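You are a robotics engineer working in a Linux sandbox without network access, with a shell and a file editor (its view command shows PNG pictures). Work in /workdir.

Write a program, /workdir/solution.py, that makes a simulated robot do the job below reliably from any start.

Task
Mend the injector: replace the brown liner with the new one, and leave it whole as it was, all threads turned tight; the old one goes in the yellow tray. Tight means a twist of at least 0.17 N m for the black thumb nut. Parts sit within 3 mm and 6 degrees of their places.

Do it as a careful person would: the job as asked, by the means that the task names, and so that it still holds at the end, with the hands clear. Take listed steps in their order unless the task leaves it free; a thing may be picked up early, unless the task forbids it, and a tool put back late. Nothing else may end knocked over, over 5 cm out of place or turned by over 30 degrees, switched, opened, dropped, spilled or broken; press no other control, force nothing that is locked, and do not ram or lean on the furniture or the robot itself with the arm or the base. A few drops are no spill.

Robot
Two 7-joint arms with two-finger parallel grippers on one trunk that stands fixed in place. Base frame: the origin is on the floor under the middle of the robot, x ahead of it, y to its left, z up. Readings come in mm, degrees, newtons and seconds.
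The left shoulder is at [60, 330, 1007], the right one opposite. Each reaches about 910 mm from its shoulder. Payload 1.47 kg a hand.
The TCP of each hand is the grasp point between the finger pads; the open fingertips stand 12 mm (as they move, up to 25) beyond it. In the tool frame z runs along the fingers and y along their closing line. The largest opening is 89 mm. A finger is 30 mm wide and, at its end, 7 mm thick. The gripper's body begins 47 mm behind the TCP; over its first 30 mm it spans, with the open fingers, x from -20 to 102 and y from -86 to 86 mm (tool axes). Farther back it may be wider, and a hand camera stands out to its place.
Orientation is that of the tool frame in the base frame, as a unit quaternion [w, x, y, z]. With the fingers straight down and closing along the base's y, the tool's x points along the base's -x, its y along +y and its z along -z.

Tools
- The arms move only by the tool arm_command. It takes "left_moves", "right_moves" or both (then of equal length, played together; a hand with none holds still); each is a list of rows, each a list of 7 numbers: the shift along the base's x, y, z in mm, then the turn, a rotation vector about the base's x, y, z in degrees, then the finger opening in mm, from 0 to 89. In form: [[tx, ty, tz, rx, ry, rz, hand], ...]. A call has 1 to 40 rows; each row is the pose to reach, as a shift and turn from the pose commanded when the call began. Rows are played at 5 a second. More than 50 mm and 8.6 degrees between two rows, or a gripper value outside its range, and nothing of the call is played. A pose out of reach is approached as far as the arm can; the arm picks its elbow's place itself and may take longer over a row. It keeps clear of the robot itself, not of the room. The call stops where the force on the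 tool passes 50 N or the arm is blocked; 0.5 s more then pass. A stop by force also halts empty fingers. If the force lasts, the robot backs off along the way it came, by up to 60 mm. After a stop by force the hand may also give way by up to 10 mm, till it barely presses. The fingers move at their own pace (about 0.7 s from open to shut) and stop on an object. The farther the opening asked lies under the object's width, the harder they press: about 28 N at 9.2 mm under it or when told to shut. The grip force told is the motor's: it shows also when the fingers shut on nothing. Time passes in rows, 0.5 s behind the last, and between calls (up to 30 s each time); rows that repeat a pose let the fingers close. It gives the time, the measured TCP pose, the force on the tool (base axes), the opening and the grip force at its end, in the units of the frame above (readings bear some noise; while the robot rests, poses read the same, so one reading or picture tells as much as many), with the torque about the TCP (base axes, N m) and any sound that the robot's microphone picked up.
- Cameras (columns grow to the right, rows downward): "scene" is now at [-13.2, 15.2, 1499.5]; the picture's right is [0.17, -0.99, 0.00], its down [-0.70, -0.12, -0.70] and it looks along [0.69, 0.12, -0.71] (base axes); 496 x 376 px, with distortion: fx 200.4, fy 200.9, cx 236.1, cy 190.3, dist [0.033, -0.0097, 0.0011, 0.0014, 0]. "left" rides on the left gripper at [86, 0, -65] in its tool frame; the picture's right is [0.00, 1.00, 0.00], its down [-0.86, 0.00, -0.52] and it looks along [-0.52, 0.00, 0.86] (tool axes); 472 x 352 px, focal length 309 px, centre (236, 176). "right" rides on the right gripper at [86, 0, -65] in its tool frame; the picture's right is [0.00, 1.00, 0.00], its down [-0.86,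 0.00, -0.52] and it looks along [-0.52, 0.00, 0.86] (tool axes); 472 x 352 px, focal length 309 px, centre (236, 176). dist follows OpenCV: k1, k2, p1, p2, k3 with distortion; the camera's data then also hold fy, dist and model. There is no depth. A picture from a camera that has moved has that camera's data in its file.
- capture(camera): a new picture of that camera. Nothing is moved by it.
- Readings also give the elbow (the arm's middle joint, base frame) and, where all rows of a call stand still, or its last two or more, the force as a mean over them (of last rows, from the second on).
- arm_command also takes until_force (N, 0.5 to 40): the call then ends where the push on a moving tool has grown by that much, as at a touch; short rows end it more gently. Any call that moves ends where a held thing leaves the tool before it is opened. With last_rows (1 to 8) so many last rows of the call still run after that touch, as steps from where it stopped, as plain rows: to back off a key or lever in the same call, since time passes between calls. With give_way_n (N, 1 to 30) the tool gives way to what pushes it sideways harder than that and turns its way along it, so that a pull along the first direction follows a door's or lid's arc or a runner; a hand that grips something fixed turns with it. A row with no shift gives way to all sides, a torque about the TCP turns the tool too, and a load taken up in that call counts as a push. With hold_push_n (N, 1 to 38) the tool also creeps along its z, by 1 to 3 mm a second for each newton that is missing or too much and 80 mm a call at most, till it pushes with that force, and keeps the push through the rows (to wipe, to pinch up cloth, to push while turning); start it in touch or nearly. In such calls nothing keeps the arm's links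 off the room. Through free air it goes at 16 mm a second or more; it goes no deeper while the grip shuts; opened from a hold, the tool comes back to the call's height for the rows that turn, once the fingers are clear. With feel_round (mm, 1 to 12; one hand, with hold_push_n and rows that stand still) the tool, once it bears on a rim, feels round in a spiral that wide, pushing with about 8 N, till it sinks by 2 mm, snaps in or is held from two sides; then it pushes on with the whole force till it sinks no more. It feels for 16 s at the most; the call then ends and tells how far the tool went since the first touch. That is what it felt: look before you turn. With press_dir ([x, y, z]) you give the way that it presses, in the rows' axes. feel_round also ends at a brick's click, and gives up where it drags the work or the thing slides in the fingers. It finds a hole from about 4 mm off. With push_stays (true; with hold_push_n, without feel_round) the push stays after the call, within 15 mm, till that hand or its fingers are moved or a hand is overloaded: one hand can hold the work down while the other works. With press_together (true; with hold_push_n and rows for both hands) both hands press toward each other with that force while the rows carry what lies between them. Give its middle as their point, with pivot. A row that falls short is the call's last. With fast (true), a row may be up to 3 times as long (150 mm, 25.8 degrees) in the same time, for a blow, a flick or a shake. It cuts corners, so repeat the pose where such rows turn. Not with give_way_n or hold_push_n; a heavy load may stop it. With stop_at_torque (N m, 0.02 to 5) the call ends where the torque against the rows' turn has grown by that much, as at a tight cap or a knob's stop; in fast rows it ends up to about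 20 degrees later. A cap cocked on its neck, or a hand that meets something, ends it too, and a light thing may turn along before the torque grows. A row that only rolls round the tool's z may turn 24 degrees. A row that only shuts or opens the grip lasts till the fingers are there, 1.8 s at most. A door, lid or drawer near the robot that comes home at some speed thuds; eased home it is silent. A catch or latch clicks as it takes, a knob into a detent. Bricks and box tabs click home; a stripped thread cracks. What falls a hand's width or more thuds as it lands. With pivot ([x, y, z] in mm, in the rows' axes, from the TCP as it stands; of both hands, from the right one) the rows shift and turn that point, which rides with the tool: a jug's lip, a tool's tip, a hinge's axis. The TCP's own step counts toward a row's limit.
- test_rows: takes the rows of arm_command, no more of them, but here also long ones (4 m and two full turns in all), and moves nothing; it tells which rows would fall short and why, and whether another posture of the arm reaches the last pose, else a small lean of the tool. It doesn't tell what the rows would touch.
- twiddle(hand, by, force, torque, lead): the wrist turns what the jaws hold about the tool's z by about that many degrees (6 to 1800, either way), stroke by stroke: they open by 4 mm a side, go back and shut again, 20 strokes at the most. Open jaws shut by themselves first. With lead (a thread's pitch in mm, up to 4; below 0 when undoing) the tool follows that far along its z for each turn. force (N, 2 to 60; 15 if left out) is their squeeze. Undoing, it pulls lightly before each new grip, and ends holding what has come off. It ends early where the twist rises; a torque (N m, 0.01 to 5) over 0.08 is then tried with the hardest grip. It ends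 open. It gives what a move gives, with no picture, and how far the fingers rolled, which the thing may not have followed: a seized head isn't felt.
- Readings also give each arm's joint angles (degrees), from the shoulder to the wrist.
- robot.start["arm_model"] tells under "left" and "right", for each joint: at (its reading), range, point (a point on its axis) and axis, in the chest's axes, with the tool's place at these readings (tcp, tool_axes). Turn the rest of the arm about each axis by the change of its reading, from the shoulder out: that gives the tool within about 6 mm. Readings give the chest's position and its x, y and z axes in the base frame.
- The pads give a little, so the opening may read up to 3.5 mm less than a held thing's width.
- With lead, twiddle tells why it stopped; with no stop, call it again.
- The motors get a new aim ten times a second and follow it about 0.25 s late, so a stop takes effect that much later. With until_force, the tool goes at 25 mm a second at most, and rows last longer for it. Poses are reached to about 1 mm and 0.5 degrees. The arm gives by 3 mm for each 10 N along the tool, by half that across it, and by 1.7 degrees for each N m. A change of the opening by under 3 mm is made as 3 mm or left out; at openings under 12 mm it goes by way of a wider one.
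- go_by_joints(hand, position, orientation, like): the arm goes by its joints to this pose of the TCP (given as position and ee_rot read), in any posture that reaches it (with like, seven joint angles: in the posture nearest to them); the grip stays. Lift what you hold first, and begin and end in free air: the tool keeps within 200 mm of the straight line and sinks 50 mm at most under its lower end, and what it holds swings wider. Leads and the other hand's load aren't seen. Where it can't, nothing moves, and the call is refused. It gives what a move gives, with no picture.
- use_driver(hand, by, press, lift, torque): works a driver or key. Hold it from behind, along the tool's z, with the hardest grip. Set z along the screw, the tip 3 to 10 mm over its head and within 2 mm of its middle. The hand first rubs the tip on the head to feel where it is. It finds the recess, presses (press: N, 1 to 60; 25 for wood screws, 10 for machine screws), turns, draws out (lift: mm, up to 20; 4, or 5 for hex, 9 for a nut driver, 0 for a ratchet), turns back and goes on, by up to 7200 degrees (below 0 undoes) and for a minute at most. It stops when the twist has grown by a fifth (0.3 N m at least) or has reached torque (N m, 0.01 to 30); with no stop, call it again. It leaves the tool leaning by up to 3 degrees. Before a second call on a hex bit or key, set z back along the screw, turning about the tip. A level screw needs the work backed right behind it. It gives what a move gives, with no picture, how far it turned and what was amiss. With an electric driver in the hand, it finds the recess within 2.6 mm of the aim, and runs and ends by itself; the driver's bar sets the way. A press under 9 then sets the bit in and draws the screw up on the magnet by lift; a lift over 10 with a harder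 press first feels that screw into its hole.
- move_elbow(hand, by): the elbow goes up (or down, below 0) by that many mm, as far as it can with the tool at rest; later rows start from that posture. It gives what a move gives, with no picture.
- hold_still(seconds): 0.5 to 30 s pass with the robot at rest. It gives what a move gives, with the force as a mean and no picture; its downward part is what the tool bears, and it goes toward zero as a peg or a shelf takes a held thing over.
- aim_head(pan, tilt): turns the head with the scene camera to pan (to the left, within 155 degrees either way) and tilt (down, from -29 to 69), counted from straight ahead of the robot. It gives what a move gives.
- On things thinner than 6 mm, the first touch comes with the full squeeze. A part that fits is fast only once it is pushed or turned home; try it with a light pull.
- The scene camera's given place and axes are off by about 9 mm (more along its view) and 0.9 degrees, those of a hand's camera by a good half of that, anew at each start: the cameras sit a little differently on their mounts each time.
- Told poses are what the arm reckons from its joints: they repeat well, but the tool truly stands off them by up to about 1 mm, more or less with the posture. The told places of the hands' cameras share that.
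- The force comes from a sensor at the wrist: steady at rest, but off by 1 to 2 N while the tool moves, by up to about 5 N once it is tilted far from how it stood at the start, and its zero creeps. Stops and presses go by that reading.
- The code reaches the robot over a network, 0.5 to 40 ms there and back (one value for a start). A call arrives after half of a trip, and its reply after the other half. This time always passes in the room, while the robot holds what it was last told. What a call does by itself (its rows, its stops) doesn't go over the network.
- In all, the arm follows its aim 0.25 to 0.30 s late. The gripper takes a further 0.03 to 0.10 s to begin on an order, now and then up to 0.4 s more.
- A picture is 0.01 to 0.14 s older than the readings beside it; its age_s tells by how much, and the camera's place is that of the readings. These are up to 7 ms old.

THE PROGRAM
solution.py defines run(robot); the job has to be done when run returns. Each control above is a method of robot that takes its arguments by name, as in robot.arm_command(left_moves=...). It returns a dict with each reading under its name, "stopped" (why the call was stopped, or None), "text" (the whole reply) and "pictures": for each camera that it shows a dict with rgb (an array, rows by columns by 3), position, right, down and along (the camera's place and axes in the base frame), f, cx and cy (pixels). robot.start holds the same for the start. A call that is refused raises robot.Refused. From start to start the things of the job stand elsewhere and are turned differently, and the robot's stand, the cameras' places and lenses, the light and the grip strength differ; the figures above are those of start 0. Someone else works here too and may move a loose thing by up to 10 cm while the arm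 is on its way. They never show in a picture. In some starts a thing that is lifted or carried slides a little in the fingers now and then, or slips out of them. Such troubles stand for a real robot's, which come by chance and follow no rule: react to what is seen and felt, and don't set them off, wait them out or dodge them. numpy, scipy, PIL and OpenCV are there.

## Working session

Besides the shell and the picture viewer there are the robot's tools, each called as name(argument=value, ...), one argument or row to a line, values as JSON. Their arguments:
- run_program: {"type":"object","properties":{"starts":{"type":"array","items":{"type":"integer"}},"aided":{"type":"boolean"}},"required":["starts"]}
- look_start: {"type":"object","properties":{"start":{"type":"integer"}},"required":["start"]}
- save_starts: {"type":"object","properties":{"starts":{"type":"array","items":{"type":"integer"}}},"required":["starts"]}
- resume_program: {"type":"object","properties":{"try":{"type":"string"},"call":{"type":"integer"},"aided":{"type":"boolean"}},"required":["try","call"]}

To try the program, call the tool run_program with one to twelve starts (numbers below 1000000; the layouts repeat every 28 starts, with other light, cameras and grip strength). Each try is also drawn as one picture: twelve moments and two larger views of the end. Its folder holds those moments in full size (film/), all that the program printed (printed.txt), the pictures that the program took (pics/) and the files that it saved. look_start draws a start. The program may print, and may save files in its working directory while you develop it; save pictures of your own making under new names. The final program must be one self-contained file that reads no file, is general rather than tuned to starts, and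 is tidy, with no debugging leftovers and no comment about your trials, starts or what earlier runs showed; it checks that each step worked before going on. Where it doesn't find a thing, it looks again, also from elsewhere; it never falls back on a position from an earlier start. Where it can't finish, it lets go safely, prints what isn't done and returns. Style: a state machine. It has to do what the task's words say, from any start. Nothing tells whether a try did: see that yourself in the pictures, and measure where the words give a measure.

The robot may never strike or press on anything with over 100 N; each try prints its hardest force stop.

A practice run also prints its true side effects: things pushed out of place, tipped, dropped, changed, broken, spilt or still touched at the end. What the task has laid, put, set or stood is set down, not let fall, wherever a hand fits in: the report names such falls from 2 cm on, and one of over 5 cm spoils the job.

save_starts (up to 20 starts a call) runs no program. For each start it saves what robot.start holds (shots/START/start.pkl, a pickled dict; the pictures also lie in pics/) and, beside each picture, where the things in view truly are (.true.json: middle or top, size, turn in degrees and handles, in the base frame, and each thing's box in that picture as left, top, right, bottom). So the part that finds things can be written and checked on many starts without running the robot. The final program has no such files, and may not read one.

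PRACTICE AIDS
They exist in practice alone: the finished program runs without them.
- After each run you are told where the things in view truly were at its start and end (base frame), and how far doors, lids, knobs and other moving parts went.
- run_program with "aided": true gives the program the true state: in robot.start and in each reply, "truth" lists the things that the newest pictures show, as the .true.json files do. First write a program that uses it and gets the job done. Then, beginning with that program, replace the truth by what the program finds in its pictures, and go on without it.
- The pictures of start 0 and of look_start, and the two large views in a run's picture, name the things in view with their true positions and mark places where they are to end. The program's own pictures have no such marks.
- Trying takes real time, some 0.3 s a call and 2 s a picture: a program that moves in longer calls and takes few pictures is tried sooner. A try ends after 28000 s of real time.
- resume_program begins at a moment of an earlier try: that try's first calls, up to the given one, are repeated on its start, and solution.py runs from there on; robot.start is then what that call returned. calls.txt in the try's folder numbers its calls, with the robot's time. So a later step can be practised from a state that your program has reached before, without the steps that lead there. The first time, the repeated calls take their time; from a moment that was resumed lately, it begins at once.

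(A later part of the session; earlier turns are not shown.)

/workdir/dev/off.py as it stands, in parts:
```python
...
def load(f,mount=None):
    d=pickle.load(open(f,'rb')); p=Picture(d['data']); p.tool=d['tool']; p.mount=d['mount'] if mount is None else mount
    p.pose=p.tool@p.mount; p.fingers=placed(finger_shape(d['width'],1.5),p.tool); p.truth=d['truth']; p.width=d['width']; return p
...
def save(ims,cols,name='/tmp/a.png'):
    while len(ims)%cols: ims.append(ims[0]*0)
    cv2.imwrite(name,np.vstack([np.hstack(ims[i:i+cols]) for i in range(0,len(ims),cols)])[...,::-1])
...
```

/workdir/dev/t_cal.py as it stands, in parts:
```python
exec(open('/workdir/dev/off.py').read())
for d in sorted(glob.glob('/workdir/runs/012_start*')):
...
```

run_program(
  starts=[14,0,2,3,5,7,20,23],
  aided=true,
)

```text
start 14: the program ran to its end; ended at 467 s after 230 calls; force stops 0; side effects: none; picture: runs/014_start14/film.png
truly, at the start (base frame, mm): injector body middle [661.0, -52.0, 799.0], turned -78.0 degrees; new liner middle [704.0, 227.0, 793.0], turned -102.0 degrees; injector head middle [661.0, -52.0, 844.0], turned -78.0 degrees; black thumb nut middle [652.0, -8.0, 846.0], turned -78.0 degrees; black thumb nut middle [671.0, -96.0, 846.0], turned -78.0 degrees; split scrap top [750.0, -224.0, 754.0], turned -105.0 degrees; liner holder middle [704.0, 227.0, 767.0], turned -102.0 degrees
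truly, at the end (base frame, mm): injector body middle [612.0, -21.0, 799.0], turned -78.0 degrees; injector head middle [612.0, 310.0, 768.0], turned 88.0 degrees; black thumb nut middle [591.0, 120.0, 760.0], turned 155.0 degrees; black thumb nut middle [579.0, 180.0, 760.0], turned 123.0 degrees; split scrap top [746.0, -230.0, 754.0], turned -103.0 degrees; liner holder middle [704.0, 227.0, 767.0], turned -102.0 degrees; injector leaflet middle [992.0, 166.0, 883.0], turned -94.0 degrees
truly, parts that move: vortex cup slides from 0 (shut) to 3 (open) mm: -0 at the start, -0 to -0 on the way, -0 at the end
24 274s v25] == decide the head
[124 274s v25] == take the seal ring
[127 280s v26] injector [-0.2  0.2  0.2] 0.98 251
[127 280s v26] grasp 53.83 [611.6 -20.9 852.5] 101.82 0.0 45.79 11.28
[133 290s v26] held [ 0.3  0.5 27.4] 15.2
[134 292s v26] == decide the seal ring
[134 292s v26] == park the seal ring
[134 292s v26] spot [710. 330. 750.] 269.98
[135 292s v27] lifted
[139 299s v28] carried
[143 309s v29] down
[143 309s v29] short 5.01
[145 312s v29] == decide the seal ring
[145 312s v29] == take the brown liner
[148 318s v30] injector [ 0.2 -0.2 -0.1] 0.96 237
[148 318s v30] grasp 57.67 [606.7 -28.6 857.9] 57.55 30.0 27.61 13.0
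[155 330s v30] held [37.5  0.1 84. ] 6.4
[156 336s v30] == decide the brown liner
[156 336s v30] == discard the brown liner
[156 336s v30] lay 46.78 [ 719.3 -201.7  789.9] 141.12 21.95 8.93
[164 353s v32] down
[164 353s v32] short 0.0
[168 357s v33] == decide the brown liner
[168 357s v33] == take the new liner
[172 363s v35] the new liner holder [-0.1  1.2 -0.   0.   0.   0. ] 0.8 113
[172 363s v35] grasp 94.99 [703.9 227.2 841.7] 80.91 0.0 47.48 42.0
[176 372s v35] held [-0.3 -0.2 88. ] 5.9
[177 375s v35] == decide the new liner
[177 375s v35] == fit the new liner
[184 383s v36] injector [-0.2  0.3  0.1] 0.99 242
[184 383s v36] the new liner hand [-0.   0.3 -0.5  0.   0.   0. ] 0.88 58
[190 396s v36] gap -0.12 [ 0.2  0.7 -0.2]
[193 399s v37] injector [ 0.  -0.5 -0.1] 0.96 235
[193 399s v37] the new liner injector [ 0.  -0.  -0.4  0.   0.  -0. ] 0.74 23
[193 399s v37] == decide the new liner
[193 399s v37] == take the seal ring
[199 408s v39] the seal ring bench [ 0.4  0.1  0.  -0.   0.  -0. ] 1.0 68
[199 408s v39] grasp 94.99 [710.3 330.2 776.5] 90.0 0.0 49.21 34.09
[205 421s v39] held [-0.1  0.3 26.4] 15.2
[206 422s v39] == decide the seal ring
[206 422s v39] == fit the seal ring
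[212 430s v40] injector [0.4 0.3 0.1] 0.92 215
[212 430s v40] the seal ring hand [-0.5 -0.1  0.4  0.  -0.   0. ] 1.0 10
[215 438s v40] gap 0.07 [-0.2 -0.1  0.3]
[218 440s v41] injector [-0.1  0.1 -0. ] 0.98 247
[218 440s v41] the seal ring injector [ 0.   0.   0.1 -0.  -0.  -0. ] 1.0 30
[218 440s v41] == decide the seal ring
[218 440s v41] == take the head
[223 448s v43] the head bench [-0.2 -0.  -0.   0.   0.   0.1] 0.86 130
[223 448s v43] grasp 89.61 [610.3 310.1 776.4] 267.51 0.0 145.41 28.99
[228 464s v43] held [ 0.   0.3 26.7] 29.9
[229 466s v43] == decide the head
[229 466s v43] == fit the head
fit: it slipped out of the fingers
real time 289 s

start 0: the program ran to its end; ended at 730 s after 359 calls; force stops 0; side effects: none; picture: runs/014_start0/film.png
truly, at the start (base frame, mm): injector body middle [670.0, 250.0, 799.0], turned -100.0 degrees; new liner middle [742.0, 424.0, 793.0], turned -76.0 degrees; injector head middle [670.0, 250.0, 844.0], turned -100.0 degrees; black thumb nut middle [678.0, 294.0, 846.0], turned -100.0 degrees; black thumb nut middle [662.0, 206.0, 846.0], turned -100.0 degrees; split scrap top [714.0, 18.0, 754.0], turned -89.0 degrees; yellow tray middle [714.0, 18.0, 762.0], turned -89.0 degrees; liner holder middle [742.0, 424.0, 767.0], turned -76.0 degrees
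truly, at the end (base frame, mm): injector body middle [670.0, 250.0, 799.0], turned -101.0 degrees; injector head middle [670.0, 250.0, 844.0], turned -101.0 degrees; black thumb nut middle [678.0, 294.0, 846.0], turned 16.0 degrees; black thumb nut middle [661.0, 206.0, 846.0], turned 18.0 degrees; brown liner middle [722.0, 13.0, 757.0], turned 94.0 degrees; split scrap top [715.0, 12.0, 754.0], turned -89.0 degrees
2  1.2  0.   0.  -0. ] 0.7 62
[227 439s v41] gap 3.85 [-1.  -0.4 -1.4]
[232 442s v43] injector [ 0.1 -0.1 -0.1] 1.0 142
[232 442s v43] the head hand [-0. -0. -0. -0. -0.  0.] 0.67 60
[237 452s v43] gap 1.13 [-0.4 -0.6  0.7]
[240 455s v44] injector [-0.2  0.1  0. ] 0.92 203
[240 455s v44] the head injector [-0.  -0.   0.9  0.   0.  -0. ] 0.9 47
[240 455s v44] == decide the head
[240 455s v44] == take a thumb nut
[246 464s v46] a thumb nut bench [ 0.5 -0.7  0.  -0.   0.   0. ] 0.99 131
[246 464s v46] grasp 94.1 [630.  110.6 779.7] 98.95 0.0 87.59 27.37
[253 478s v46] held [-0.6  0.1 30.5] 24.8
[254 480s v46] == decide a thumb nut
[254 480s v46] == fit a thumb nut
[260 488s v47] injector [ 0.2 -0.3 -0. ] 0.81 137
[260 488s v47] a thumb nut hand [ 0.2 -0.1  0.3 -0.  -0.   0. ] 1.0 26
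[265 495s v47] gap 0.27 [-0.3 -0.4  0.4]
[268 498s v48] injector [ 0.1  0.1 -0. ] 0.86 172
[268 498s v48] a thumb nut injector [-0.  0. -0. -0. -0.  0.] 0.95 59
[268 498s v48] == decide a thumb nut
[268 498s v48] == screw a thumb nut
[271 505s v49] injector [-0.5  0.1 -0.1] 0.96 203
[291 575s v49] seated after 9
[292 580s v49] twist 0.3 False -40.87 -0.14
[294 584s v49] twist 0.25 False -10.3 -0.21
[296 588s v49] twist 0.2 False -10.25 -0.18
[299 590s v50] injector [ 0.  -0.1  0.2] 0.94 198
[299 590s v50] a thumb nut injector [ 0.  -0.  -0.2  0.   0.   0. ] 0.77 49
[299 590s v50] == decide a thumb nut
[299 590s v50] == take a thumb nut
[303 594s v52] a thumb nut bench [ 0.4 -0.1 -0.  -0.   0.   0. ] 0.99 131
[303 594s v52] grasp 90.04 [610.9 380.1 779.7] 260.19 0.0 143.02 27.23
[309 611s v52] held [-0.5 -0.2 29.7] 24.8
[310 612s v52] == decide a thumb nut
[310 612s v52] == fit a thumb nut
[317 623s v53] injector [0.2 0.5 0.1] 0.89 182
[317 623s v53] a thumb nut hand [ 0.  -0.1  0.4  0.  -0.  -0. ] 1.0 19
[322 630s v53] gap 0.25 [-0.1 -0.3  0.6]
[325 632s v54] injector [-0.  -0.2 -0.1] 0.83 226
[325 632s v54] a thumb nut injector [-0.   0.  -0.1 -0.  -0.   0. ] 0.66 42
[325 632s v54] == decide a thumb nut
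[325 632s v54] == screw a thumb nut
[328 639s v55] injector [-0.   0.3 -0. ] 0.75 123
[349 710s v55] seated after 9
[350 714s v55] twist 0.3 False -28.92 -0.18
[352 718s v55] twist 0.25 False -2.1 -0.22
[354 721s v55] twist 0.2 False -1.18 -0.14
[357 724s v56] injector [-0.4  0.  -0. ] 0.75 122
[357 724s v56] a thumb nut injector [-0.   0.  -0.2 -0.  -0.   0. ] 0.89 56
[357 724s v56] == decide a thumb nut
[357 724s v56] == check a thumb nut
The injector is mended.
real time 447 s

start 2: the program ran to its end; ended at 420 s after 213 calls; force stops 0; side effects: split head is still touched; picture: runs/014_start2/film.png
truly, at the start (base frame, mm): injector body middle [733.0, 204.0, 799.0], turned -91.0 degrees; new liner middle [681.0, 358.0, 793.0], turned -94.0 degrees; injector head middle [733.0, 204.0, 844.0], turned -91.0 degrees; black thumb nut middle [733.0, 249.0, 846.0], turned -91.0 degrees; black thumb nut middle [732.0, 159.0, 846.0], turned -91.0 degrees; split scrap top [645.0, -85.0, 754.0], turned -84.0 degrees; yellow tray middle [645.0, -85.0, 762.0], turned -84.0 degrees
truly, at the end (base frame, mm): injector body middle [733.0, 204.0, 799.0], turned -91.0 degrees; injector head middle [572.0, 341.0, 768.0], turned -49.0 degrees; black thumb nut middle [650.0, 89.0, 760.0], turned -65.0 degrees; black thumb nut middle [591.0, 190.0, 760.0], turned 44.0 degrees; brown liner middle [652.0, -92.0, 757.0], turned 95.0 degrees; split scrap top [646.0, -90.0, 754.0], turned -83.0 degrees; liner holder middle [681.0, 358.0, 767.0], turned -94.0 degrees; injector leaflet middle [930.0, 334.0, 883.0], turned -84.0 degrees; yellow tray middle [646.0, -90.0, 762.0], turned -83.0 degrees
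.41
[105 233s v20] lifted
[108 236s v21] carried
[112 246s v22] down
[112 246s v22] short 5.39
[114 249s v22] == decide the head
[114 249s v22] == take the seal ring
[117 252s v23] injector [-0.1  0.1  0.2] 0.93 239
[117 252s v23] grasp 49.93 [732.7 203.6 852.5] 88.87 0.0 16.1 11.28
[123 262s v23] held [-0.2  0.3 26. ] 15.3
[124 264s v23] == decide the seal ring
[124 264s v23] == park the seal ring
[124 264s v23] spot [590. 130. 750.] 114.32
[125 264s v24] lifted
[128 267s v25] carried
[132 277s v26] down
[132 277s v26] short 5.11
[134 280s v26] == decide the seal ring
[134 280s v26] == take the brown liner
[137 283s v27] injector [0.1 0.3 0. ] 0.96 239
[137 283s v27] grasp 58.26 [728.4 195.3 857.9] 64.35 30.0 35.05 13.0
[143 293s v27] held [38.4 -1.  85.1] 6.5
[144 300s v27] == decide the brown liner
[144 300s v27] == discard the brown liner
[144 300s v27] lay 46.98 [602.7 -91.  790. ] 184.49 138.01 9.13
[152 317s v29] down
[152 317s v29] short 2.05
[155 320s v30] == decide the brown liner
[155 320s v30] == take the new liner
[159 326s v32] the new liner holder [-0.5 -1.1 -0.  -0.   0.  -0. ] 0.83 118
[159 326s v32] grasp 94.99 [681.5 356.9 841.7] 92.47 0.0 76.76 42.0
[162 333s v32] held [ 0.5  0.3 88.1] 6.5
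[163 337s v32] == decide the new liner
[163 337s v32] == fit the new liner
[167 341s v33] injector [-0.3 -0.4 -0.1] 0.96 235
[167 341s v33] the new liner hand [-0.   0.5  0.4 -0.   0.  -0. ] 0.94 60
[173 354s v33] gap 0.3 [ 0.2 -0.2  0. ]
[176 357s v34] injector [ 0.2 -0.   0.1] 0.91 226
[176 357s v34] the new liner injector [-0.  -0.  -0.2  0.  -0.  -0. ] 0.66 21
[176 357s v34] == decide the new liner
[176 357s v34] == take the seal ring
[181 365s v36] the seal ring bench [-0.2  0.   0.  -0.   0.   0. ] 1.0 68
[181 365s v36] grasp 93.64 [590.  129.6 776.5] 114.28 0.0 130.21 27.91
[185 377s v36] held [-0.7 -0.4 26.2] 15.3
[186 378s v36] == decide the seal ring
[186 378s v36] == fit the seal ring
[191 384s v37] injector [ 0.1  0.  -0.1] 0.9 216
[191 384s v37] the seal ring hand [ 0.3 -0.   0.3  0.   0.   0. ] 1.0 11
[196 393s v37] gap 0.26 [-0.1 -0.7  0.2]
[199 396s v38] injector [-0.2  0.1  0. ] 0.95 243
[199 396s v38] the seal ring injector [ 0.  -0.   0.3  0.  -0.  -0. ] 0.93 28
[199 396s v38] == decide the seal ring
[199 396s v38] == take the head
[205 405s v40] the head bench [ 0.3  0.5 -0.   0.  -0.  -0.2] 0.83 125
[205 405s v40] grasp 93.65 [560.7 289.6 776.4] 129.96 0.0 191.57 26.0
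take: the fingers met something 7 mm too early
real time 256 s

start 3: the program ran to its end; ended at 355 s after 174 calls; force stops 0; side effects: none; picture: runs/014_start3/film.png
truly, at the start (base frame, mm): injector body middle [567.0, 80.0, 799.0], turned -83.0 degrees; new liner middle [683.0, 311.0, 793.0], turned -95.0 degrees; injector head middle [567.0, 80.0, 844.0], turned -83.0 degrees; black thumb nut middle [561.0, 125.0, 846.0], turned -83.0 degrees; black thumb nut middle [572.0, 36.0, 846.0], turned -83.0 degrees; split scrap top [643.0, -135.0, 754.0], turned -94.0 degrees; liner holder middle [683.0, 311.0, 767.0], turned -95.0 degrees; yellow tray middle [643.0, -135.0, 762.0], turned -94.0 degrees
truly, at the end (base frame, mm): injector body middle [567.0, 80.0, 799.0], turned -83.0 degrees; new liner middle [567.0, 80.0, 805.0], turned -86.0 degrees; injector head middle [561.0, 251.0, 768.0], turned 36.0 degrees; black thumb nut middle [690.0, 150.0, 760.0], turned 150.0 degrees; black thumb nut middle [691.0, 210.0, 760.0], turned 22.0 degrees; split scrap top [644.0, -141.0, 754.0], turned -93.0 degrees; yellow tray middle [644.0, -141.0, 762.0], turned -93.0 degrees; liner holder middle [683.0, 311.0, 767.0], turned -95.0 degrees; preparation rack middle [940.0, -50.0, 761.0], turned -90.0 degrees; headspace vial middle [905.0, -160.0, 787.0], turned -90.0 degrees
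ut
[47 96s v11] == park a thumb nut
[47 96s v11] spot [690. 150. 750.] 164.05
[48 96s v12] lifted
[51 101s v13] carried
[55 110s v14] down
[55 110s v14] short 6.0
[57 113s v14] == decide a thumb nut
[57 113s v14] == unscrew a thumb nut
[59 118s v15] injector [ 0.3  0.1 -0. ] 0.84 208
[81 192s v15] off after 9
[82 194s v15] == decide a thumb nut
[82 194s v15] == park a thumb nut
[82 194s v15] spot [690. 210. 750.] 124.21
[83 194s v16] lifted
[86 200s v17] carried
[90 210s v18] down
[90 210s v18] short 5.2
[92 212s v18] == decide a thumb nut
[92 212s v18] == take the head
[95 216s v19] injector [ 0.1 -0.2  0.1] 0.96 267
[95 216s v19] grasp 59.98 [566.1  80.5 852.4] 96.89 0.0 132.63 13.33
[100 224s v19] held [-0.  -0.8 26.9] 30.0
[101 227s v19] == decide the head
[101 227s v19] == park the head
[101 227s v19] spot [560. 250. 750.] 215.91
[102 227s v20] lifted
[105 232s v21] carried
[109 242s v22] down
[109 242s v22] short 5.41
[111 244s v22] == decide the head
[111 244s v22] == take the seal ring
[114 250s v23] injector [ 0.2  0.3 -0. ] 0.97 246
[114 250s v23] grasp 53.82 [565.8  80.6 852.5] 96.89 0.0 132.93 11.28
[117 257s v23] held [-0.1  0.1 26.9] 15.2
[118 259s v23] == decide the seal ring
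[118 259s v23] == park the seal ring
[118 259s v23] spot [ 530. -100.  750.] 182.53
[119 259s v24] lifted
[122 263s v25] carried
[126 273s v26] down
[126 273s v26] short 4.52
[128 276s v26] == decide the seal ring
[128 276s v26] == take the brown liner
[131 280s v27] injector [ 0.1 -0.1 -0.1] 0.95 236
[131 280s v27] grasp 58.9 [566.5  71.4 857.9] 93.76 30.0 44.94 13.0
[135 288s v27] held [37.7 -0.1 84.2] 5.9
[136 294s v27] == decide the brown liner
[136 294s v27] == discard the brown liner
[136 294s v27] lay 52.82 [ 601.7 -138.8  789.9] 181.28 109.48 11.07
[143 310s v29] down
[143 310s v29] short 0.0
[146 312s v30] == decide the brown liner
[146 312s v30] == take the new liner
[150 318s v32] the new liner holder [-1.4 -2.8 -0.  -0.  -0.   0. ] 0.78 111
[150 318s v32] grasp 95.0 [682.6 309.2 841.7] 88.09 0.0 76.08 42.0
[154 326s v32] held [ 0.2  0.7 88. ] 5.9
[155 330s v32] == decide the new liner
[155 330s v32] == fit the new liner
[162 338s v33] injector [-0.2  0.4 -0. ] 0.99 241
[162 338s v33] the new liner hand [-0.3  1.1  1.3 -0.   0.   0. ] 0.95 58
[171 353s v33] gap 1.03 [0.4 0.2 0.5]
[174 355s v34] injector [-0.1 -0.5 -0.1] 0.89 219
[174 355s v34] the new liner injector [ 0.   0.  -2.2 -0.   0.   0. ] 0.76 22
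fit: the new liner isn't in its place
real time 233 s

start 5: the program ran to its end; ended at 239 s after 110 calls; force stops 0; side effects: none; picture: runs/014_start5/film.png
truly, at the start (base frame, mm): injector body middle [549.0, 16.0, 799.0], turned -120.0 degrees; new liner middle [631.0, 223.0, 793.0], turned -82.0 degrees; injector head middle [549.0, 16.0, 844.0], turned -120.0 degrees; black thumb nut middle [571.0, 55.0, 846.0], turned -120.0 degrees; black thumb nut middle [526.0, -23.0, 846.0], turned -120.0 degrees; split scrap top [642.0, -209.0, 754.0], turned -83.0 degrees; liner holder middle [631.0, 223.0, 767.0], turned -82.0 degrees; yellow tray middle [642.0, -209.0, 762.0], turned -83.0 degrees
truly, at the end (base frame, mm): injector body middle [549.0, 15.0, 799.0], turned -120.0 degrees; injector head middle [487.0, 277.0, 763.0], turned -108.0 degrees; black thumb nut middle [539.0, -129.0, 760.0], turned 46.0 degrees; black thumb nut middle [479.0, -110.0, 760.0], turned -45.0 degrees; split scrap top [642.0, -209.0, 754.0], turned -83.0 degrees; liner holder middle [631.0, 223.0, 767.0], turned -82.0 degrees; injector leaflet middle [889.0, 187.0, 883.0], turned -88.0 degrees
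[0 0s v-1] == prepare None
[2 4s v-1] == survey None
[24 22s v10] calibration [-0.5 -1.   3.  -0.5  0.3  0.9  1.   0.2 -0.4] [100.   99.3  94.2  91.9  91.1  90.   90.6  79.3  81.5  80.5  89.9]
[24 22s v10] injector [550.3  14.9 750. ] 59.58 tray [ 646. -218.  750.] holder [634. 222.   0.]
[24 22s v10] == decide None
[24 22s v10] == unscrew a thumb nut
[27 29s v11] injector [ 0.1  0.5 -0.2] 0.82 193
[46 95s v11] off after 8
[47 97s v11] == decide a thumb nut
[47 97s v11] == park a thumb nut
[47 97s v11] spot [ 540. -130.  750.] 91.2
[48 97s v12] lifted
[52 105s v13] carried
[56 115s v14] down
[56 115s v14] short 5.7
[58 118s v14] == decide a thumb nut
[58 118s v14] == unscrew a thumb nut
[60 120s v15] injector [-0.7 -1.   0. ] 0.92 192
[85 198s v15] off after 9
[86 199s v15] == decide a thumb nut
[86 199s v15] == park a thumb nut
[86 199s v15] spot [ 480. -110.  750.] 88.65
[87 199s v16] lifted
[91 207s v17] carried
[95 217s v18] down
[95 217s v18] short 6.1
[97 220s v18] == decide a thumb nut
[97 220s v18] == take the head
[100 223s v19] injector [-0.2 -0.1  0.4] 0.92 248
[100 223s v19] grasp 59.97 [550.5  13.9 852.4] 59.74 0.0 113.92 13.33
[106 233s v19] held [-0.4  0.1 26.9] 30.1
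[107 236s v19] == decide the head
[107 236s v19] == park the head
[107 236s v19] spot [510. 270. 750.] 82.38
[108 236s v20] lifted
park: it slipped out of the fingers
real time 170 s

start 7: the program ran to its end; ended at 699 s after 331 calls; force stops 0; side effects: none; picture: runs/014_start7/film.png
truly, at the start (base frame, mm): injector body middle [573.0, 80.0, 799.0], turned -35.0 degrees; new liner middle [618.0, 262.0, 793.0], turned -97.0 degrees; injector head middle [573.0, 80.0, 844.0], turned -35.0 degrees; black thumb nut middle [536.0, 106.0, 846.0], turned -35.0 degrees; black thumb nut middle [610.0, 54.0, 846.0], turned -35.0 degrees; split scrap top [640.0, -175.0, 754.0], turned -77.0 degrees; liner holder middle [618.0, 262.0, 767.0], turned -97.0 degrees
truly, at the end (base frame, mm): injector body middle [573.0, 80.0, 799.0], turned -36.0 degrees; injector head middle [572.0, 80.0, 844.0], turned -36.0 degrees; black thumb nut middle [536.0, 106.0, 846.0], turned -177.0 degrees; black thumb nut middle [609.0, 54.0, 846.0], turned -169.0 degrees; brown liner middle [649.0, -183.0, 757.0], turned 108.0 degrees; split scrap top [643.0, -180.0, 754.0], turned -76.0 degrees; liner holder middle [618.0, 262.0, 767.0], turned -97.0 degrees
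. ] 30.0
[211 423s v40] == decide the head
[211 423s v40] == fit the head
[217 432s v41] injector [0.3 0.1 0. ] 0.88 182
[217 432s v41] the head hand [-0.   0.   0.2  0.   0.  -0. ] 0.82 85
[222 442s v41] gap 0.27 [0.  0.  0.3]
[225 445s v42] injector [-0. -0.  0.] 0.89 251
[225 445s v42] the head injector [-0.   0.  -0.2 -0.   0.   0. ] 0.67 35
[225 445s v42] == decide the head
[225 445s v42] == take a thumb nut
[230 451s v44] a thumb nut bench [ 0.1 -0.1 -0.  -0.   0.  -0. ] 1.0 132
[230 451s v44] grasp 93.87 [550.1 -59.8 779.7] 21.5 0.0 72.81 24.92
[234 463s v44] held [ 0.1  0.4 29.8] 24.8
[235 464s v44] == decide a thumb nut
[235 464s v44] == fit a thumb nut
[241 473s v45] injector [-0.2  0.   0. ] 0.87 156
[241 473s v45] a thumb nut hand [-0.1  0.4  0.3 -0.   0.   0. ] 1.0 28
[245 479s v45] gap -0.16 [ 1.1 -0.6  0. ]
[248 481s v46] injector [ 0.3 -0.   0.1] 0.92 196
[248 481s v46] a thumb nut injector [-0.   0.  -0.3 -0.  -0.  -0. ] 0.92 58
[248 481s v46] == decide a thumb nut
[248 481s v46] == screw a thumb nut
[250 486s v47] injector [ 0.2  0.2 -0.1] 0.94 237
[270 558s v47] seated after 9
[271 562s v47] twist 0.3 False -32.45 -0.15
[273 565s v47] twist 0.25 False -2.7 -0.24
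[275 569s v47] twist 0.2 False -1.65 -0.18
[278 571s v48] injector [ 0.4 -0.6 -0.1] 0.96 248
[278 571s v48] a thumb nut injector [ 0.   0.  -0.2 -0.   0.  -0. ] 0.75 46
[278 571s v48] == decide a thumb nut
[278 571s v48] == take a thumb nut
[282 576s v50] a thumb nut bench [ 0.2 -0.3  0.  -0.   0.  -0. ] 0.98 129
[282 576s v50] grasp 94.99 [490.3 -39.9 779.7] 49.31 0.0 129.54 62.7
[285 586s v50] held [-0.1 -0.4 30.4] 24.8
[286 587s v50] == decide a thumb nut
[286 587s v50] == fit a thumb nut
[292 595s v51] injector [-0.4  0.4  0.1] 0.95 206
[292 595s v51] a thumb nut hand [ 0.2  0.5  0.1 -0.   0.   0. ] 1.0 20
[296 602s v51] gap 0.05 [ 1.   0.2 -0.6]
[299 604s v52] injector [ 0.   0.  -0.1] 0.9 252
[299 604s v52] a thumb nut injector [ 0.  0.  0. -0. -0. -0.] 0.73 45
[299 604s v52] == decide a thumb nut
[299 604s v52] == screw a thumb nut
[301 609s v53] injector [ 0.4 -0.2 -0.1] 0.84 190
[321 680s v53] seated after 9
[322 684s v53] twist 0.3 False -23.01 -0.09
[324 687s v53] twist 0.25 False -0.57 -0.18
[326 690s v53] twist 0.2 False -0.67 -0.13
[329 693s v54] injector [ 0.1  0.4 -0.2] 0.88 199
[329 693s v54] a thumb nut injector [ 0.  -0.  -0.2  0.   0.   0. ] 0.9 57
[329 693s v54] == decide a thumb nut
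[329 693s v54] == check a thumb nut
The injector is mended.
real time 427 s

start 20: the program ran to its end; ended at 410 s after 211 calls; force stops 0; side effects: none; picture: runs/014_start20/film.png
truly, at the start (base frame, mm): injector body middle [695.0, 62.0, 799.0], turned -59.0 degrees; new liner middle [691.0, 269.0, 793.0], turned -89.0 degrees; injector head middle [695.0, 62.0, 844.0], turned -59.0 degrees; black thumb nut middle [672.0, 101.0, 846.0], turned -59.0 degrees; black thumb nut middle [718.0, 23.0, 846.0], turned -59.0 degrees; split scrap top [631.0, -173.0, 754.0], turned -99.0 degrees; liner holder middle [691.0, 269.0, 767.0], turned -89.0 degrees; yellow tray middle [631.0, -173.0, 762.0], turned -99.0 degrees
truly, at the end (base frame, mm): injector body middle [660.0, 77.0, 799.0], turned -59.0 degrees; new liner middle [661.0, 77.0, 805.0], turned -54.0 degrees; graphite seal ring middle [661.0, 77.0, 830.0], turned -45.0 degrees; injector head middle [572.0, 320.0, 768.0], turned 44.0 degrees; black thumb nut middle [580.0, -41.0, 760.0], turned 66.0 degrees; black thumb nut middle [561.0, 210.0, 760.0], turned -89.0 degrees; brown liner middle [639.0, -175.0, 757.0], turned 79.0 degrees; split scrap top [631.0, -171.0, 754.0], turned -100.0 degrees; liner holder middle [691.0, 269.0, 767.0], turned -89.0 degrees; yellow tray middle [631.0, -171.0, 762.0], turned -100.0 degrees; preparation rack middle [940.0, -100.0, 761.0], turned -90.0 degrees; injector leaflet middle [976.0, 273.0, 883.0], turned -89.0 degrees; headspace cap middle [905.0, -210.0, 821.0], turned -90.0 degrees; headspace vial middle [905.0, -210.0, 787.0], turned -90.0 degrees; headspace cap middle [913.0, -262.0, 821.0], turned -90.0 degrees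; headspace vial middle [913.0, -262.0, 787.0], turned -90.0 degrees
0.1] 0.95 260
[108 233s v22] grasp 59.97 [660.   77.9 852.4] 120.91 0.0 48.85 13.33
[113 242s v22] held [-0.2 -0.3 26.5] 30.0
[114 245s v22] == decide the head
[114 245s v22] == park the head
[114 245s v22] spot [570. 320. 750.] 223.87
[115 245s v23] lifted
[118 250s v24] carried
[122 259s v25] down
[122 259s v25] short 6.29
[124 262s v25] == decide the head
[124 262s v25] == take the seal ring
[127 266s v26] injector [-0.  -0.1 -0.1] 0.98 251
[127 266s v26] grasp 53.83 [660.1  78.  852.5] 120.85 0.0 48.81 11.28
[130 273s v26] held [-0.2  0.1 26.4] 15.2
[131 276s v26] == decide the seal ring
[131 276s v26] == park the seal ring
[131 276s v26] spot [530.  20. 750.] 101.58
[132 276s v27] lifted
[135 279s v28] carried
[139 289s v29] down
[139 289s v29] short 5.24
[141 292s v29] == decide the seal ring
[141 292s v29] == take the brown liner
[144 294s v30] injector [-0.  0. -0.] 0.94 233
[144 294s v30] grasp 57.4 [656.5  69.3 857.9] 67.21 30.0 30.54 13.0
[148 304s v30] held [37.7  0.2 84.4] 6.5
[149 310s v30] == decide the brown liner
[149 310s v30] == discard the brown liner
[149 310s v30] lay 53.02 [ 588.4 -165.6  790. ] 168.51 120.57 11.11
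[156 326s v32] down
[156 326s v32] short 0.0
[159 328s v33] == decide the brown liner
[159 328s v33] == take the new liner
[163 334s v35] the new liner holder [-1.6  0.5  0.   0.  -0.   0. ] 0.79 113
[163 334s v35] grasp 95.0 [690.4 270.5 841.7] 84.6 0.0 65.94 42.0
[167 342s v35] held [-0.1  0.1 87.9] 6.5
[168 346s v35] == decide the new liner
[168 346s v35] == fit the new liner
[175 353s v36] injector [ 0.3 -0.1  0.1] 0.96 231
[175 353s v36] the new liner hand [-0.1 -0.  -0.6  0.   0.   0. ] 0.89 54
[181 367s v36] gap -0.49 [0.  0.1 0.8]
[184 370s v37] injector [-0.1  0.2 -0. ] 0.94 233
[184 370s v37] the new liner injector [ 0.   0.  -1.7 -0.   0.   0. ] 0.7 21
[184 370s v37] == decide the new liner
[184 370s v37] == take the seal ring
[189 377s v39] the seal ring bench [ 0.2 -0.7 -0.   0.  -0.  -0. ] 1.0 68
[189 377s v39] grasp 94.09 [531.1  20.1 776.5] 86.65 0.0 132.77 29.74
[196 391s v39] held [-0.5  0.4 26.6] 16.0
[197 392s v39] == decide the seal ring
[197 392s v39] == fit the seal ring
[203 399s v40] injector [-0.2 -0.1 -0. ] 0.89 206
[203 399s v40] the seal ring hand [0.3 0.1 0.1 0.  0.  0. ] 1.0 11
[208 408s v40] gap -0.05 [-0.2  0.3  0.8]
[211 410s v41] injector [ 0.1  0.1 -0. ] 0.91 233
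[211 410s v41] the seal ring injector [ 0. -0. -0.  0. -0. -0.] 0.45 10
fit: the seal ring isn't in its place
real time 258 s

start 23: the program ran to its end; ended at 716 s after 342 calls; force stops 0; side effects: none; picture: runs/014_start23/film.png
truly, at the start (base frame, mm): injector body middle [673.0, 123.0, 799.0], turned -123.0 degrees; new liner middle [714.0, 364.0, 793.0], turned -122.0 degrees; injector head middle [673.0, 123.0, 844.0], turned -123.0 degrees; black thumb nut middle [698.0, 161.0, 846.0], turned -123.0 degrees; black thumb nut middle [648.0, 86.0, 846.0], turned -123.0 degrees; split scrap top [740.0, -98.0, 754.0], turned -99.0 degrees
truly, at the end (base frame, mm): injector body middle [672.0, 124.0, 799.0], turned -124.0 degrees; injector head middle [672.0, 124.0, 844.0], turned -123.0 degrees; black thumb nut middle [697.0, 161.0, 846.0], turned -45.0 degrees; black thumb nut middle [647.0, 86.0, 846.0], turned 41.0 degrees; brown liner middle [748.0, -98.0, 757.0], turned -102.0 degrees; split scrap top [741.0, -93.0, 754.0], turned -100.0 degrees; liner holder middle [714.0, 364.0, 767.0], turned -122.0 degrees
 26.6] 30.0
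[213 434s v40] == decide the head
[213 434s v40] == fit the head
[220 445s v41] injector [-0.2 -0.3  0. ] 0.92 191
[220 445s v41] the head hand [-0.2 -0.2  0.9 -0.  -0.  -0. ] 0.44 35
[225 455s v41] gap -0.1 [ 0.1 -0.4  0.4]
[228 457s v42] injector [0.2 0.1 0. ] 0.98 272
[228 457s v42] the head injector [-0.  -0.  -0.1  0.  -0.  -0. ] 0.81 42
[228 457s v42] == decide the head
[228 457s v42] == take a thumb nut
[234 467s v44] a thumb nut bench [ 0.5 -0.4  0.  -0.  -0.  -0. ] 0.99 131
[234 467s v44] grasp 95.0 [600.5   0.7 779.7] 58.65 0.0 66.18 32.79
[240 479s v44] held [ 0.5 -0.1 29.7] 25.1
[241 481s v44] == decide a thumb nut
[241 481s v44] == fit a thumb nut
[245 485s v45] injector [ 0.   0.3 -0.1] 0.82 145
[245 485s v45] a thumb nut hand [ 0.  -0.   0.3 -0.  -0.   0. ] 1.0 28
[250 492s v45] gap 0.02 [ 0.3 -0.6  0.2]
[253 495s v46] injector [-0.   0.2  0.1] 0.83 177
[253 495s v46] a thumb nut injector [ 0.   0.  -0.1 -0.  -0.   0. ] 0.9 57
[253 495s v46] == decide a thumb nut
[253 495s v46] == screw a thumb nut
[256 502s v47] injector [-0.3 -0.2  0.1] 0.93 213
[274 569s v47] seated after 8
[275 573s v47] twist 0.3 False -29.6 -0.1
[277 576s v47] twist 0.25 False -0.77 -0.06
[279 580s v47] twist 0.2 False -1.08 -0.2
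[282 582s v48] injector [-0.1  0.1  0.1] 0.96 221
[282 582s v48] a thumb nut injector [ 0. -0.  0.  0.  0.  0.] 0.87 55
[282 582s v48] == decide a thumb nut
[282 582s v48] == take a thumb nut
[286 586s v50] a thumb nut bench [ 0.1  0.  -0.  -0.  -0.   0. ] 0.98 130
[286 586s v50] grasp 94.11 [610.4 280.1 779.7] 54.81 0.0 143.58 32.04
[294 601s v50] held [-0.3  0.3 29.9] 24.8
[295 602s v50] == decide a thumb nut
[295 602s v50] == fit a thumb nut
[301 609s v51] injector [ 0.3  0.2 -0. ] 0.94 193
[301 609s v51] a thumb nut hand [ 0.2  0.2  0.3 -0.   0.  -0. ] 1.0 20
[306 616s v51] gap 0.25 [0.  0.1 0.6]
[309 618s v52] injector [-0.2 -0.1 -0.1] 0.89 244
[309 618s v52] a thumb nut injector [-0.   0.  -0.3 -0.  -0.   0. ] 0.64 36
[309 618s v52] == decide a thumb nut
[309 618s v52] == screw a thumb nut
[312 626s v53] injector [ 0.2 -0.1 -0.2] 0.87 174
[332 697s v53] seated after 9
[333 701s v53] twist 0.3 False -20.74 -0.17
[335 704s v53] twist 0.25 False -1.59 -0.16
[337 707s v53] twist 0.2 False -0.83 -0.05
[340 709s v54] injector [-0.4  0.1 -0.1] 0.88 173
[340 709s v54] a thumb nut injector [-0.  0.  0. -0. -0.  0.] 0.97 62
[340 709s v54] == decide a thumb nut
[340 709s v54] == check a thumb nut
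The injector is mended.
real time 422 s
```

```bash
cd /workdir
c(){ sed -n "$2" runs/$1/trace.txt | sed 's/J\[[^]]*\]//' | cut -c1-230; echo; }
c 014_start14 '224,232p'; c 014_start5 '105,112p'; c 014_start2 '203,214p'; c 014_start0 '140,160p'; grep -h "short" runs/014_start14/printed.txt;  grep -h "hand \[" runs/014_start14/printed.txt
```

```text
224 453.2 arm 21x[  0.3   0.1   0.   -0.1   0.1 164.1  44.2] -> [610.9, 310.2, 901.6] w44.4 g0 F[0.2, 0.0, -0.5] T[0.01, 0.02, 0.0]  
225 454.4 arm 3x[-0.6 -0.1  0.4  0.   0.3 15.5 44.2] -> [609.9, 309.9, 901.8] w44.4 g0 F[0.3, 0.1, -0.5] T[-0.03, 0.03, 0.0]  
226 459.7 arm 24x[   0.4    0.2 -111.4    0.     0.     0.    44.2] until_force=4.0 -> [610.2, 310.1, 790.1] w44.4 g0 F[0.3, -0.1, -0.1] T[0.0, 0.03, 0.01]  
227 462.9 arm 13x[  0.1   0.  -13.7   0.    0.    0.   44.2] until_force=3.0 -> [610.1, 310.2, 776.7] w44.4 g0 F[0.3, 0.2, -0.4] T[-0.04, 0.02, 0.0]  
228 464.5 arm 3x[ 0.   0.   0.   0.   0.   0.  20.2] -> [610.1, 310.2, 776.7] w29.9 g25 F[0.6, 0.2, -0.2] T[-0.07, 0.02, 0.02]  
229 465.8 arm 4x[ 0.   0.   6.   0.   0.   0.  20.2] until_force=6.0 -> [610.6, 310.2, 782.5] w29.9 g25 F[0.2, 0.1, -1.5] T[-0.03, 0.02, -0.01]  
230 467.2 arm 5x[  0.    0.  119.5  -0.   -0.3   0.   20.2] -> [609.9, 310.1, 902.7] w20.5 g0 F[0.2, 0.0, -0.7] T[-0.02, 0.03, 0.0]  stopped in row 5 (left hand): the held thing left the tool; the commanded pose is now the measure

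105 231.3 arm 13x[ -0.4   0.1 -13.3   0.    0.    0.   44.2] until_force=3.0 -> [550.5, 13.6, 852.8] w44.2 g0 F[-0.3, -0.4, 0.6] T[0.06, -0.03, -0.01]  
106 232.7 arm 3x[ 0.   0.   0.   0.   0.   0.  20.2] -> [550.4, 13.7, 852.9] w30.1 g26 F[-0.7, 0.0, 0.8] T[0.05, -0.03, 0.02]  
107 235.8 arm 13x[ 0.   0.  29.   0.   0.   0.  20.2] until_force=6.0 -> [550.4, 14.4, 881.8] w30.1 g27 F[-0.1, -0.2, -0.8] T[0.03, -0.02, 0.0]  
108 capture left v020
109 237.0 arm 2x[ 0.   0.  20.2  0.1  0.1 -0.  20.2] -> [550.4, 13.6, 901.5] w30.1 g26 F[0.0, -0.3, -0.9] T[0.03, -0.01, 0.0]  
110 239.3 arm 9x[-40.4 256.4   0.5   0.5  -0.   22.9  20.2] -> [509.8, 270.5, 902.5] w19.8 g0 F[-0.1, -0.3, 0.4] T[0.06, -0.01, -0.01]  heard: thud | stopped in row 9 (left hand): the held thing left the tool; the commanded pose i

203 capture left v039
204 405.0 arm 8x[   0.     0.     0.     0.     0.  -180.    44.2] -> [561.4, 289.5, 901.3] w44.5 g0 F[-0.1, -0.6, -0.7] T[0.07, 0.0, -0.01]  
205 capture left v040
206 407.1 arm 7x[-0.7  0.1  0.7  0.2  0.2 44.9 44.2] -> [561.4, 290.4, 903.2] w44.5 g0 F[0.3, -0.2, -0.8] T[0.04, 0.03, 0.0]  
207 408.0 arm 2x[-0.7 -0.8 -1.2  0.   0.  -0.2 44.2] -> [560.3, 289.2, 901.5] w44.5 g0 F[0.3, -0.2, -0.6] T[0.04, 0.04, 0.0]  
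208 413.4 arm 24x[   0.4    0.4 -111.1    0.     0.     0.    44.2] until_force=4.0 -> [560.7, 290.1, 790.6] w44.5 g0 F[0.4, -0.4, -0.3] T[0.05, 0.06, 0.0]  
209 414.3 arm 2x[ 0.  -0.5  0.   0.   0.   0.  44.2] -> [560.8, 288.9, 790.5] w44.5 g0 F[0.4, -0.4, -0.2] T[0.06, 0.04, 0.01]  
210 415.2 arm 2x[-0.1  0.7  0.1  0.   0.   0.  44.2] -> [560.9, 290.3, 790.5] w44.5 g0 F[0.4, -0.4, -0.2] T[0.06, 0.05, 0.0]  
211 416.2 arm 2x[-0.2 -0.7  0.1  0.   0.   0.  44.2] -> [560.8, 289.0, 790.5] w44.5 g0 F[0.3, -0.4, -0.5] T[0.07, 0.03, 0.0]  
212 418.5 arm 13x[ -0.1   0.6 -14.1   0.    0.    0.   44.2] until_force=3.0 -> [560.7, 289.9, 783.6] w44.5 g0 F[0.1, -0.7, 0.0] T[0.09, 0.01, 0.0]  stopped in row 9 (left hand): the force on the tool changed by as much as was ask
213 419.7 arm 8x[ 0.  -0.3 -7.2  0.   0.   0.  44.2] until_force=3.0 -> [560.6, 289.8, 783.6] w44.5 g0 F[-0.1, -0.6, 0.1] T[0.08, 0.01, 0.0]  stopped in row 4 (left hand): the force on the tool changed by as much as was asked; the

140 298.0 arm 2x[ 1.  -0.9  0.9  0.4 -0.  -0.   0. ] -> [673.6, 12.6, 950.3] w6.0 g28 F[-0.4, -0.2, 0.4] T[0.03, 0.01, 0.02]  
141 299.2 arm 3x[ -0.3   0.2 -48.3  -0.2  -0.2   0.    0. ] -> [672.9, 12.3, 901.9] w6.0 g27 F[-0.2, -0.2, 0.2] T[0.02, 0.01, 0.01]  
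142 capture left v028
143 304.0 arm 21x[  0.4   0.5 -98.5   0.    0.    0.    0. ] until_force=4.0 -> [673.7, 13.1, 803.3] w6.0 g27 F[-0.2, 0.1, 0.5] T[0.0, 0.05, -0.02]  
144 308.6 arm 21x[ -0.4  -0.3 -23.9   0.    0.    0.    0. ] until_force=3.0 -> [673.0, 12.9, 782.3] w6.0 g27 F[-0.1, -0.1, 1.4] T[0.01, -0.02, 0.0]  stopped in row 20 (left hand): the force on the tool changed by as much as was a
145 309.8 arm 4x[ 0.3 -0.1 -2.9  0.   0.   0.   0. ] until_force=3.0 -> [672.9, 12.8, 782.3] w6.0 g27 F[0.0, -0.2, 1.4] T[0.01, 0.01, 0.01]  stopped in row 4 (left hand): the force on the tool changed by as much as was asked; the 
146 capture left v029
147 311.0 arm 2x[ 0.   0.   0.   0.   0.   0.  20.4] -> [673.0, 12.9, 782.6] w20.0 g0 F[-0.1, 0.1, 1.5] T[0.0, -0.01, 0.0]  
148 312.6 arm 5x[  0.    0.  119.4  -0.2  -0.   -0.   20.4] -> [672.6, 12.9, 901.4] w20.0 g0 F[-0.2, -0.2, 0.4] T[0.03, 0.03, 0.03]  
149 capture left v030
150 316.1 arm 14x[ 69.4 411.1   0.6 -39.1  31.3  88.2  20.4] -> [742.1, 423.9, 902.1] w20.0 g0 F[0.1, -0.5, 0.2] T[0.08, 0.02, 0.0]  
151 capture left v031
152 318.4 arm 8x[   0.     0.     0.     0.     0.  -180.    20.4] -> [742.3, 423.8, 902.1] w20.0 g0 F[-0.1, -0.2, 0.0] T[0.04, -0.01, 0.01]  
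153 capture left v032
154 321.3 arm 11x[ -0.1  -1.2 -46.4   0.    0.    0.   20.4] until_force=4.0 -> [742.5, 422.8, 855.9] w20.0 g0 F[0.0, -0.3, -0.3] T[0.05, 0.0, -0.01]  
155 324.5 arm 13x[ -0.3  -0.2 -14.2   0.    0.    0.   20.4] until_force=3.0 -> [742.6, 422.4, 840.8] w20.0 g0 F[0.1, -0.4, 0.2] T[0.07, 0.02, 0.0]  
156 325.8 arm 3x[0. 0. 0. 0. 0. 0. 0.] -> [742.2, 422.4, 841.6] w6.5 g27 F[-0.1, 0.0, 0.4] T[0.02, -0.01, 0.0]  
157 329.6 arm 16x[ 0.  0. 37.  0.  0.  0.  0.] until_force=6.0 -> [742.2, 422.3, 879.3] w6.5 g27 F[-0.3, -0.5, -0.2] T[0.08, -0.05, -0.01]  
158 331.1 arm 4x[-4.  -0.5 70.7  0.  -0.2 -0.   0. ] -> [738.0, 422.2, 949.2] w6.5 g27 F[-0.3, -0.5, -0.3] T[0.09, -0.03, 0.0]  
159 333.1 arm 7x[ -67.5 -171.8    0.8   -0.    -0.2  -18.7    0. ] -> [670.6, 249.7, 950.0] w6.5 g27 F[-0.4, -0.2, 0.0] T[0.04, -0.03, 0.0]  
160 334.2 arm 2x[ -0.1   0.7 -30.4   0.2   0.1   0.1   0. ] -> [670.3, 250.6, 920.0] w6.5 g27 F[0.2, -0.2, -0.1] T[0.02, 0.04, -0.01]  

[70 142s v17] short 6.32
[105 239s v21] short 5.92
[122 271s v25] short 4.61
[143 309s v29] short 5.01
[164 353s v32] short 0.0
[184 383s v36] the new liner hand [-0.   0.3 -0.5  0.   0.   0. ] 0.88 58
[212 430s v40] the seal ring hand [-0.5 -0.1  0.4  0.  -0.   0. ] 1.0 10
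```

```bash
cd /workdir; cat > /tmp/t.py <<'E'
exec(open('/workdir/dev/off.py').read())
L=[('014_start14',k) for k in (15,16,17,19,20,21,23,24,25,31,32,33)]+[('014_start5',20),('014_start2',39),('014_start2',40),('014_start0',28),('014_start0',29),('014_start0',30),('014_start3',34),('014_start20',41)]
ims=[]
for d,k in L:
    im=load(f'/workdir/runs/{d}/v{k:03d}.pkl').rgb.astype('u1'); cv2.putText(im,f'{d[9:]}:{k}',(5,20),0,0.6,(255,0,0),2); ims.append(im)
save([cv2.resize(i,None,fx=0.8,fy=0.8,interpolation=cv2.INTER_AREA) for i in ims],5)
E
python3 /tmp/t.py
```

```text
(no output)
```

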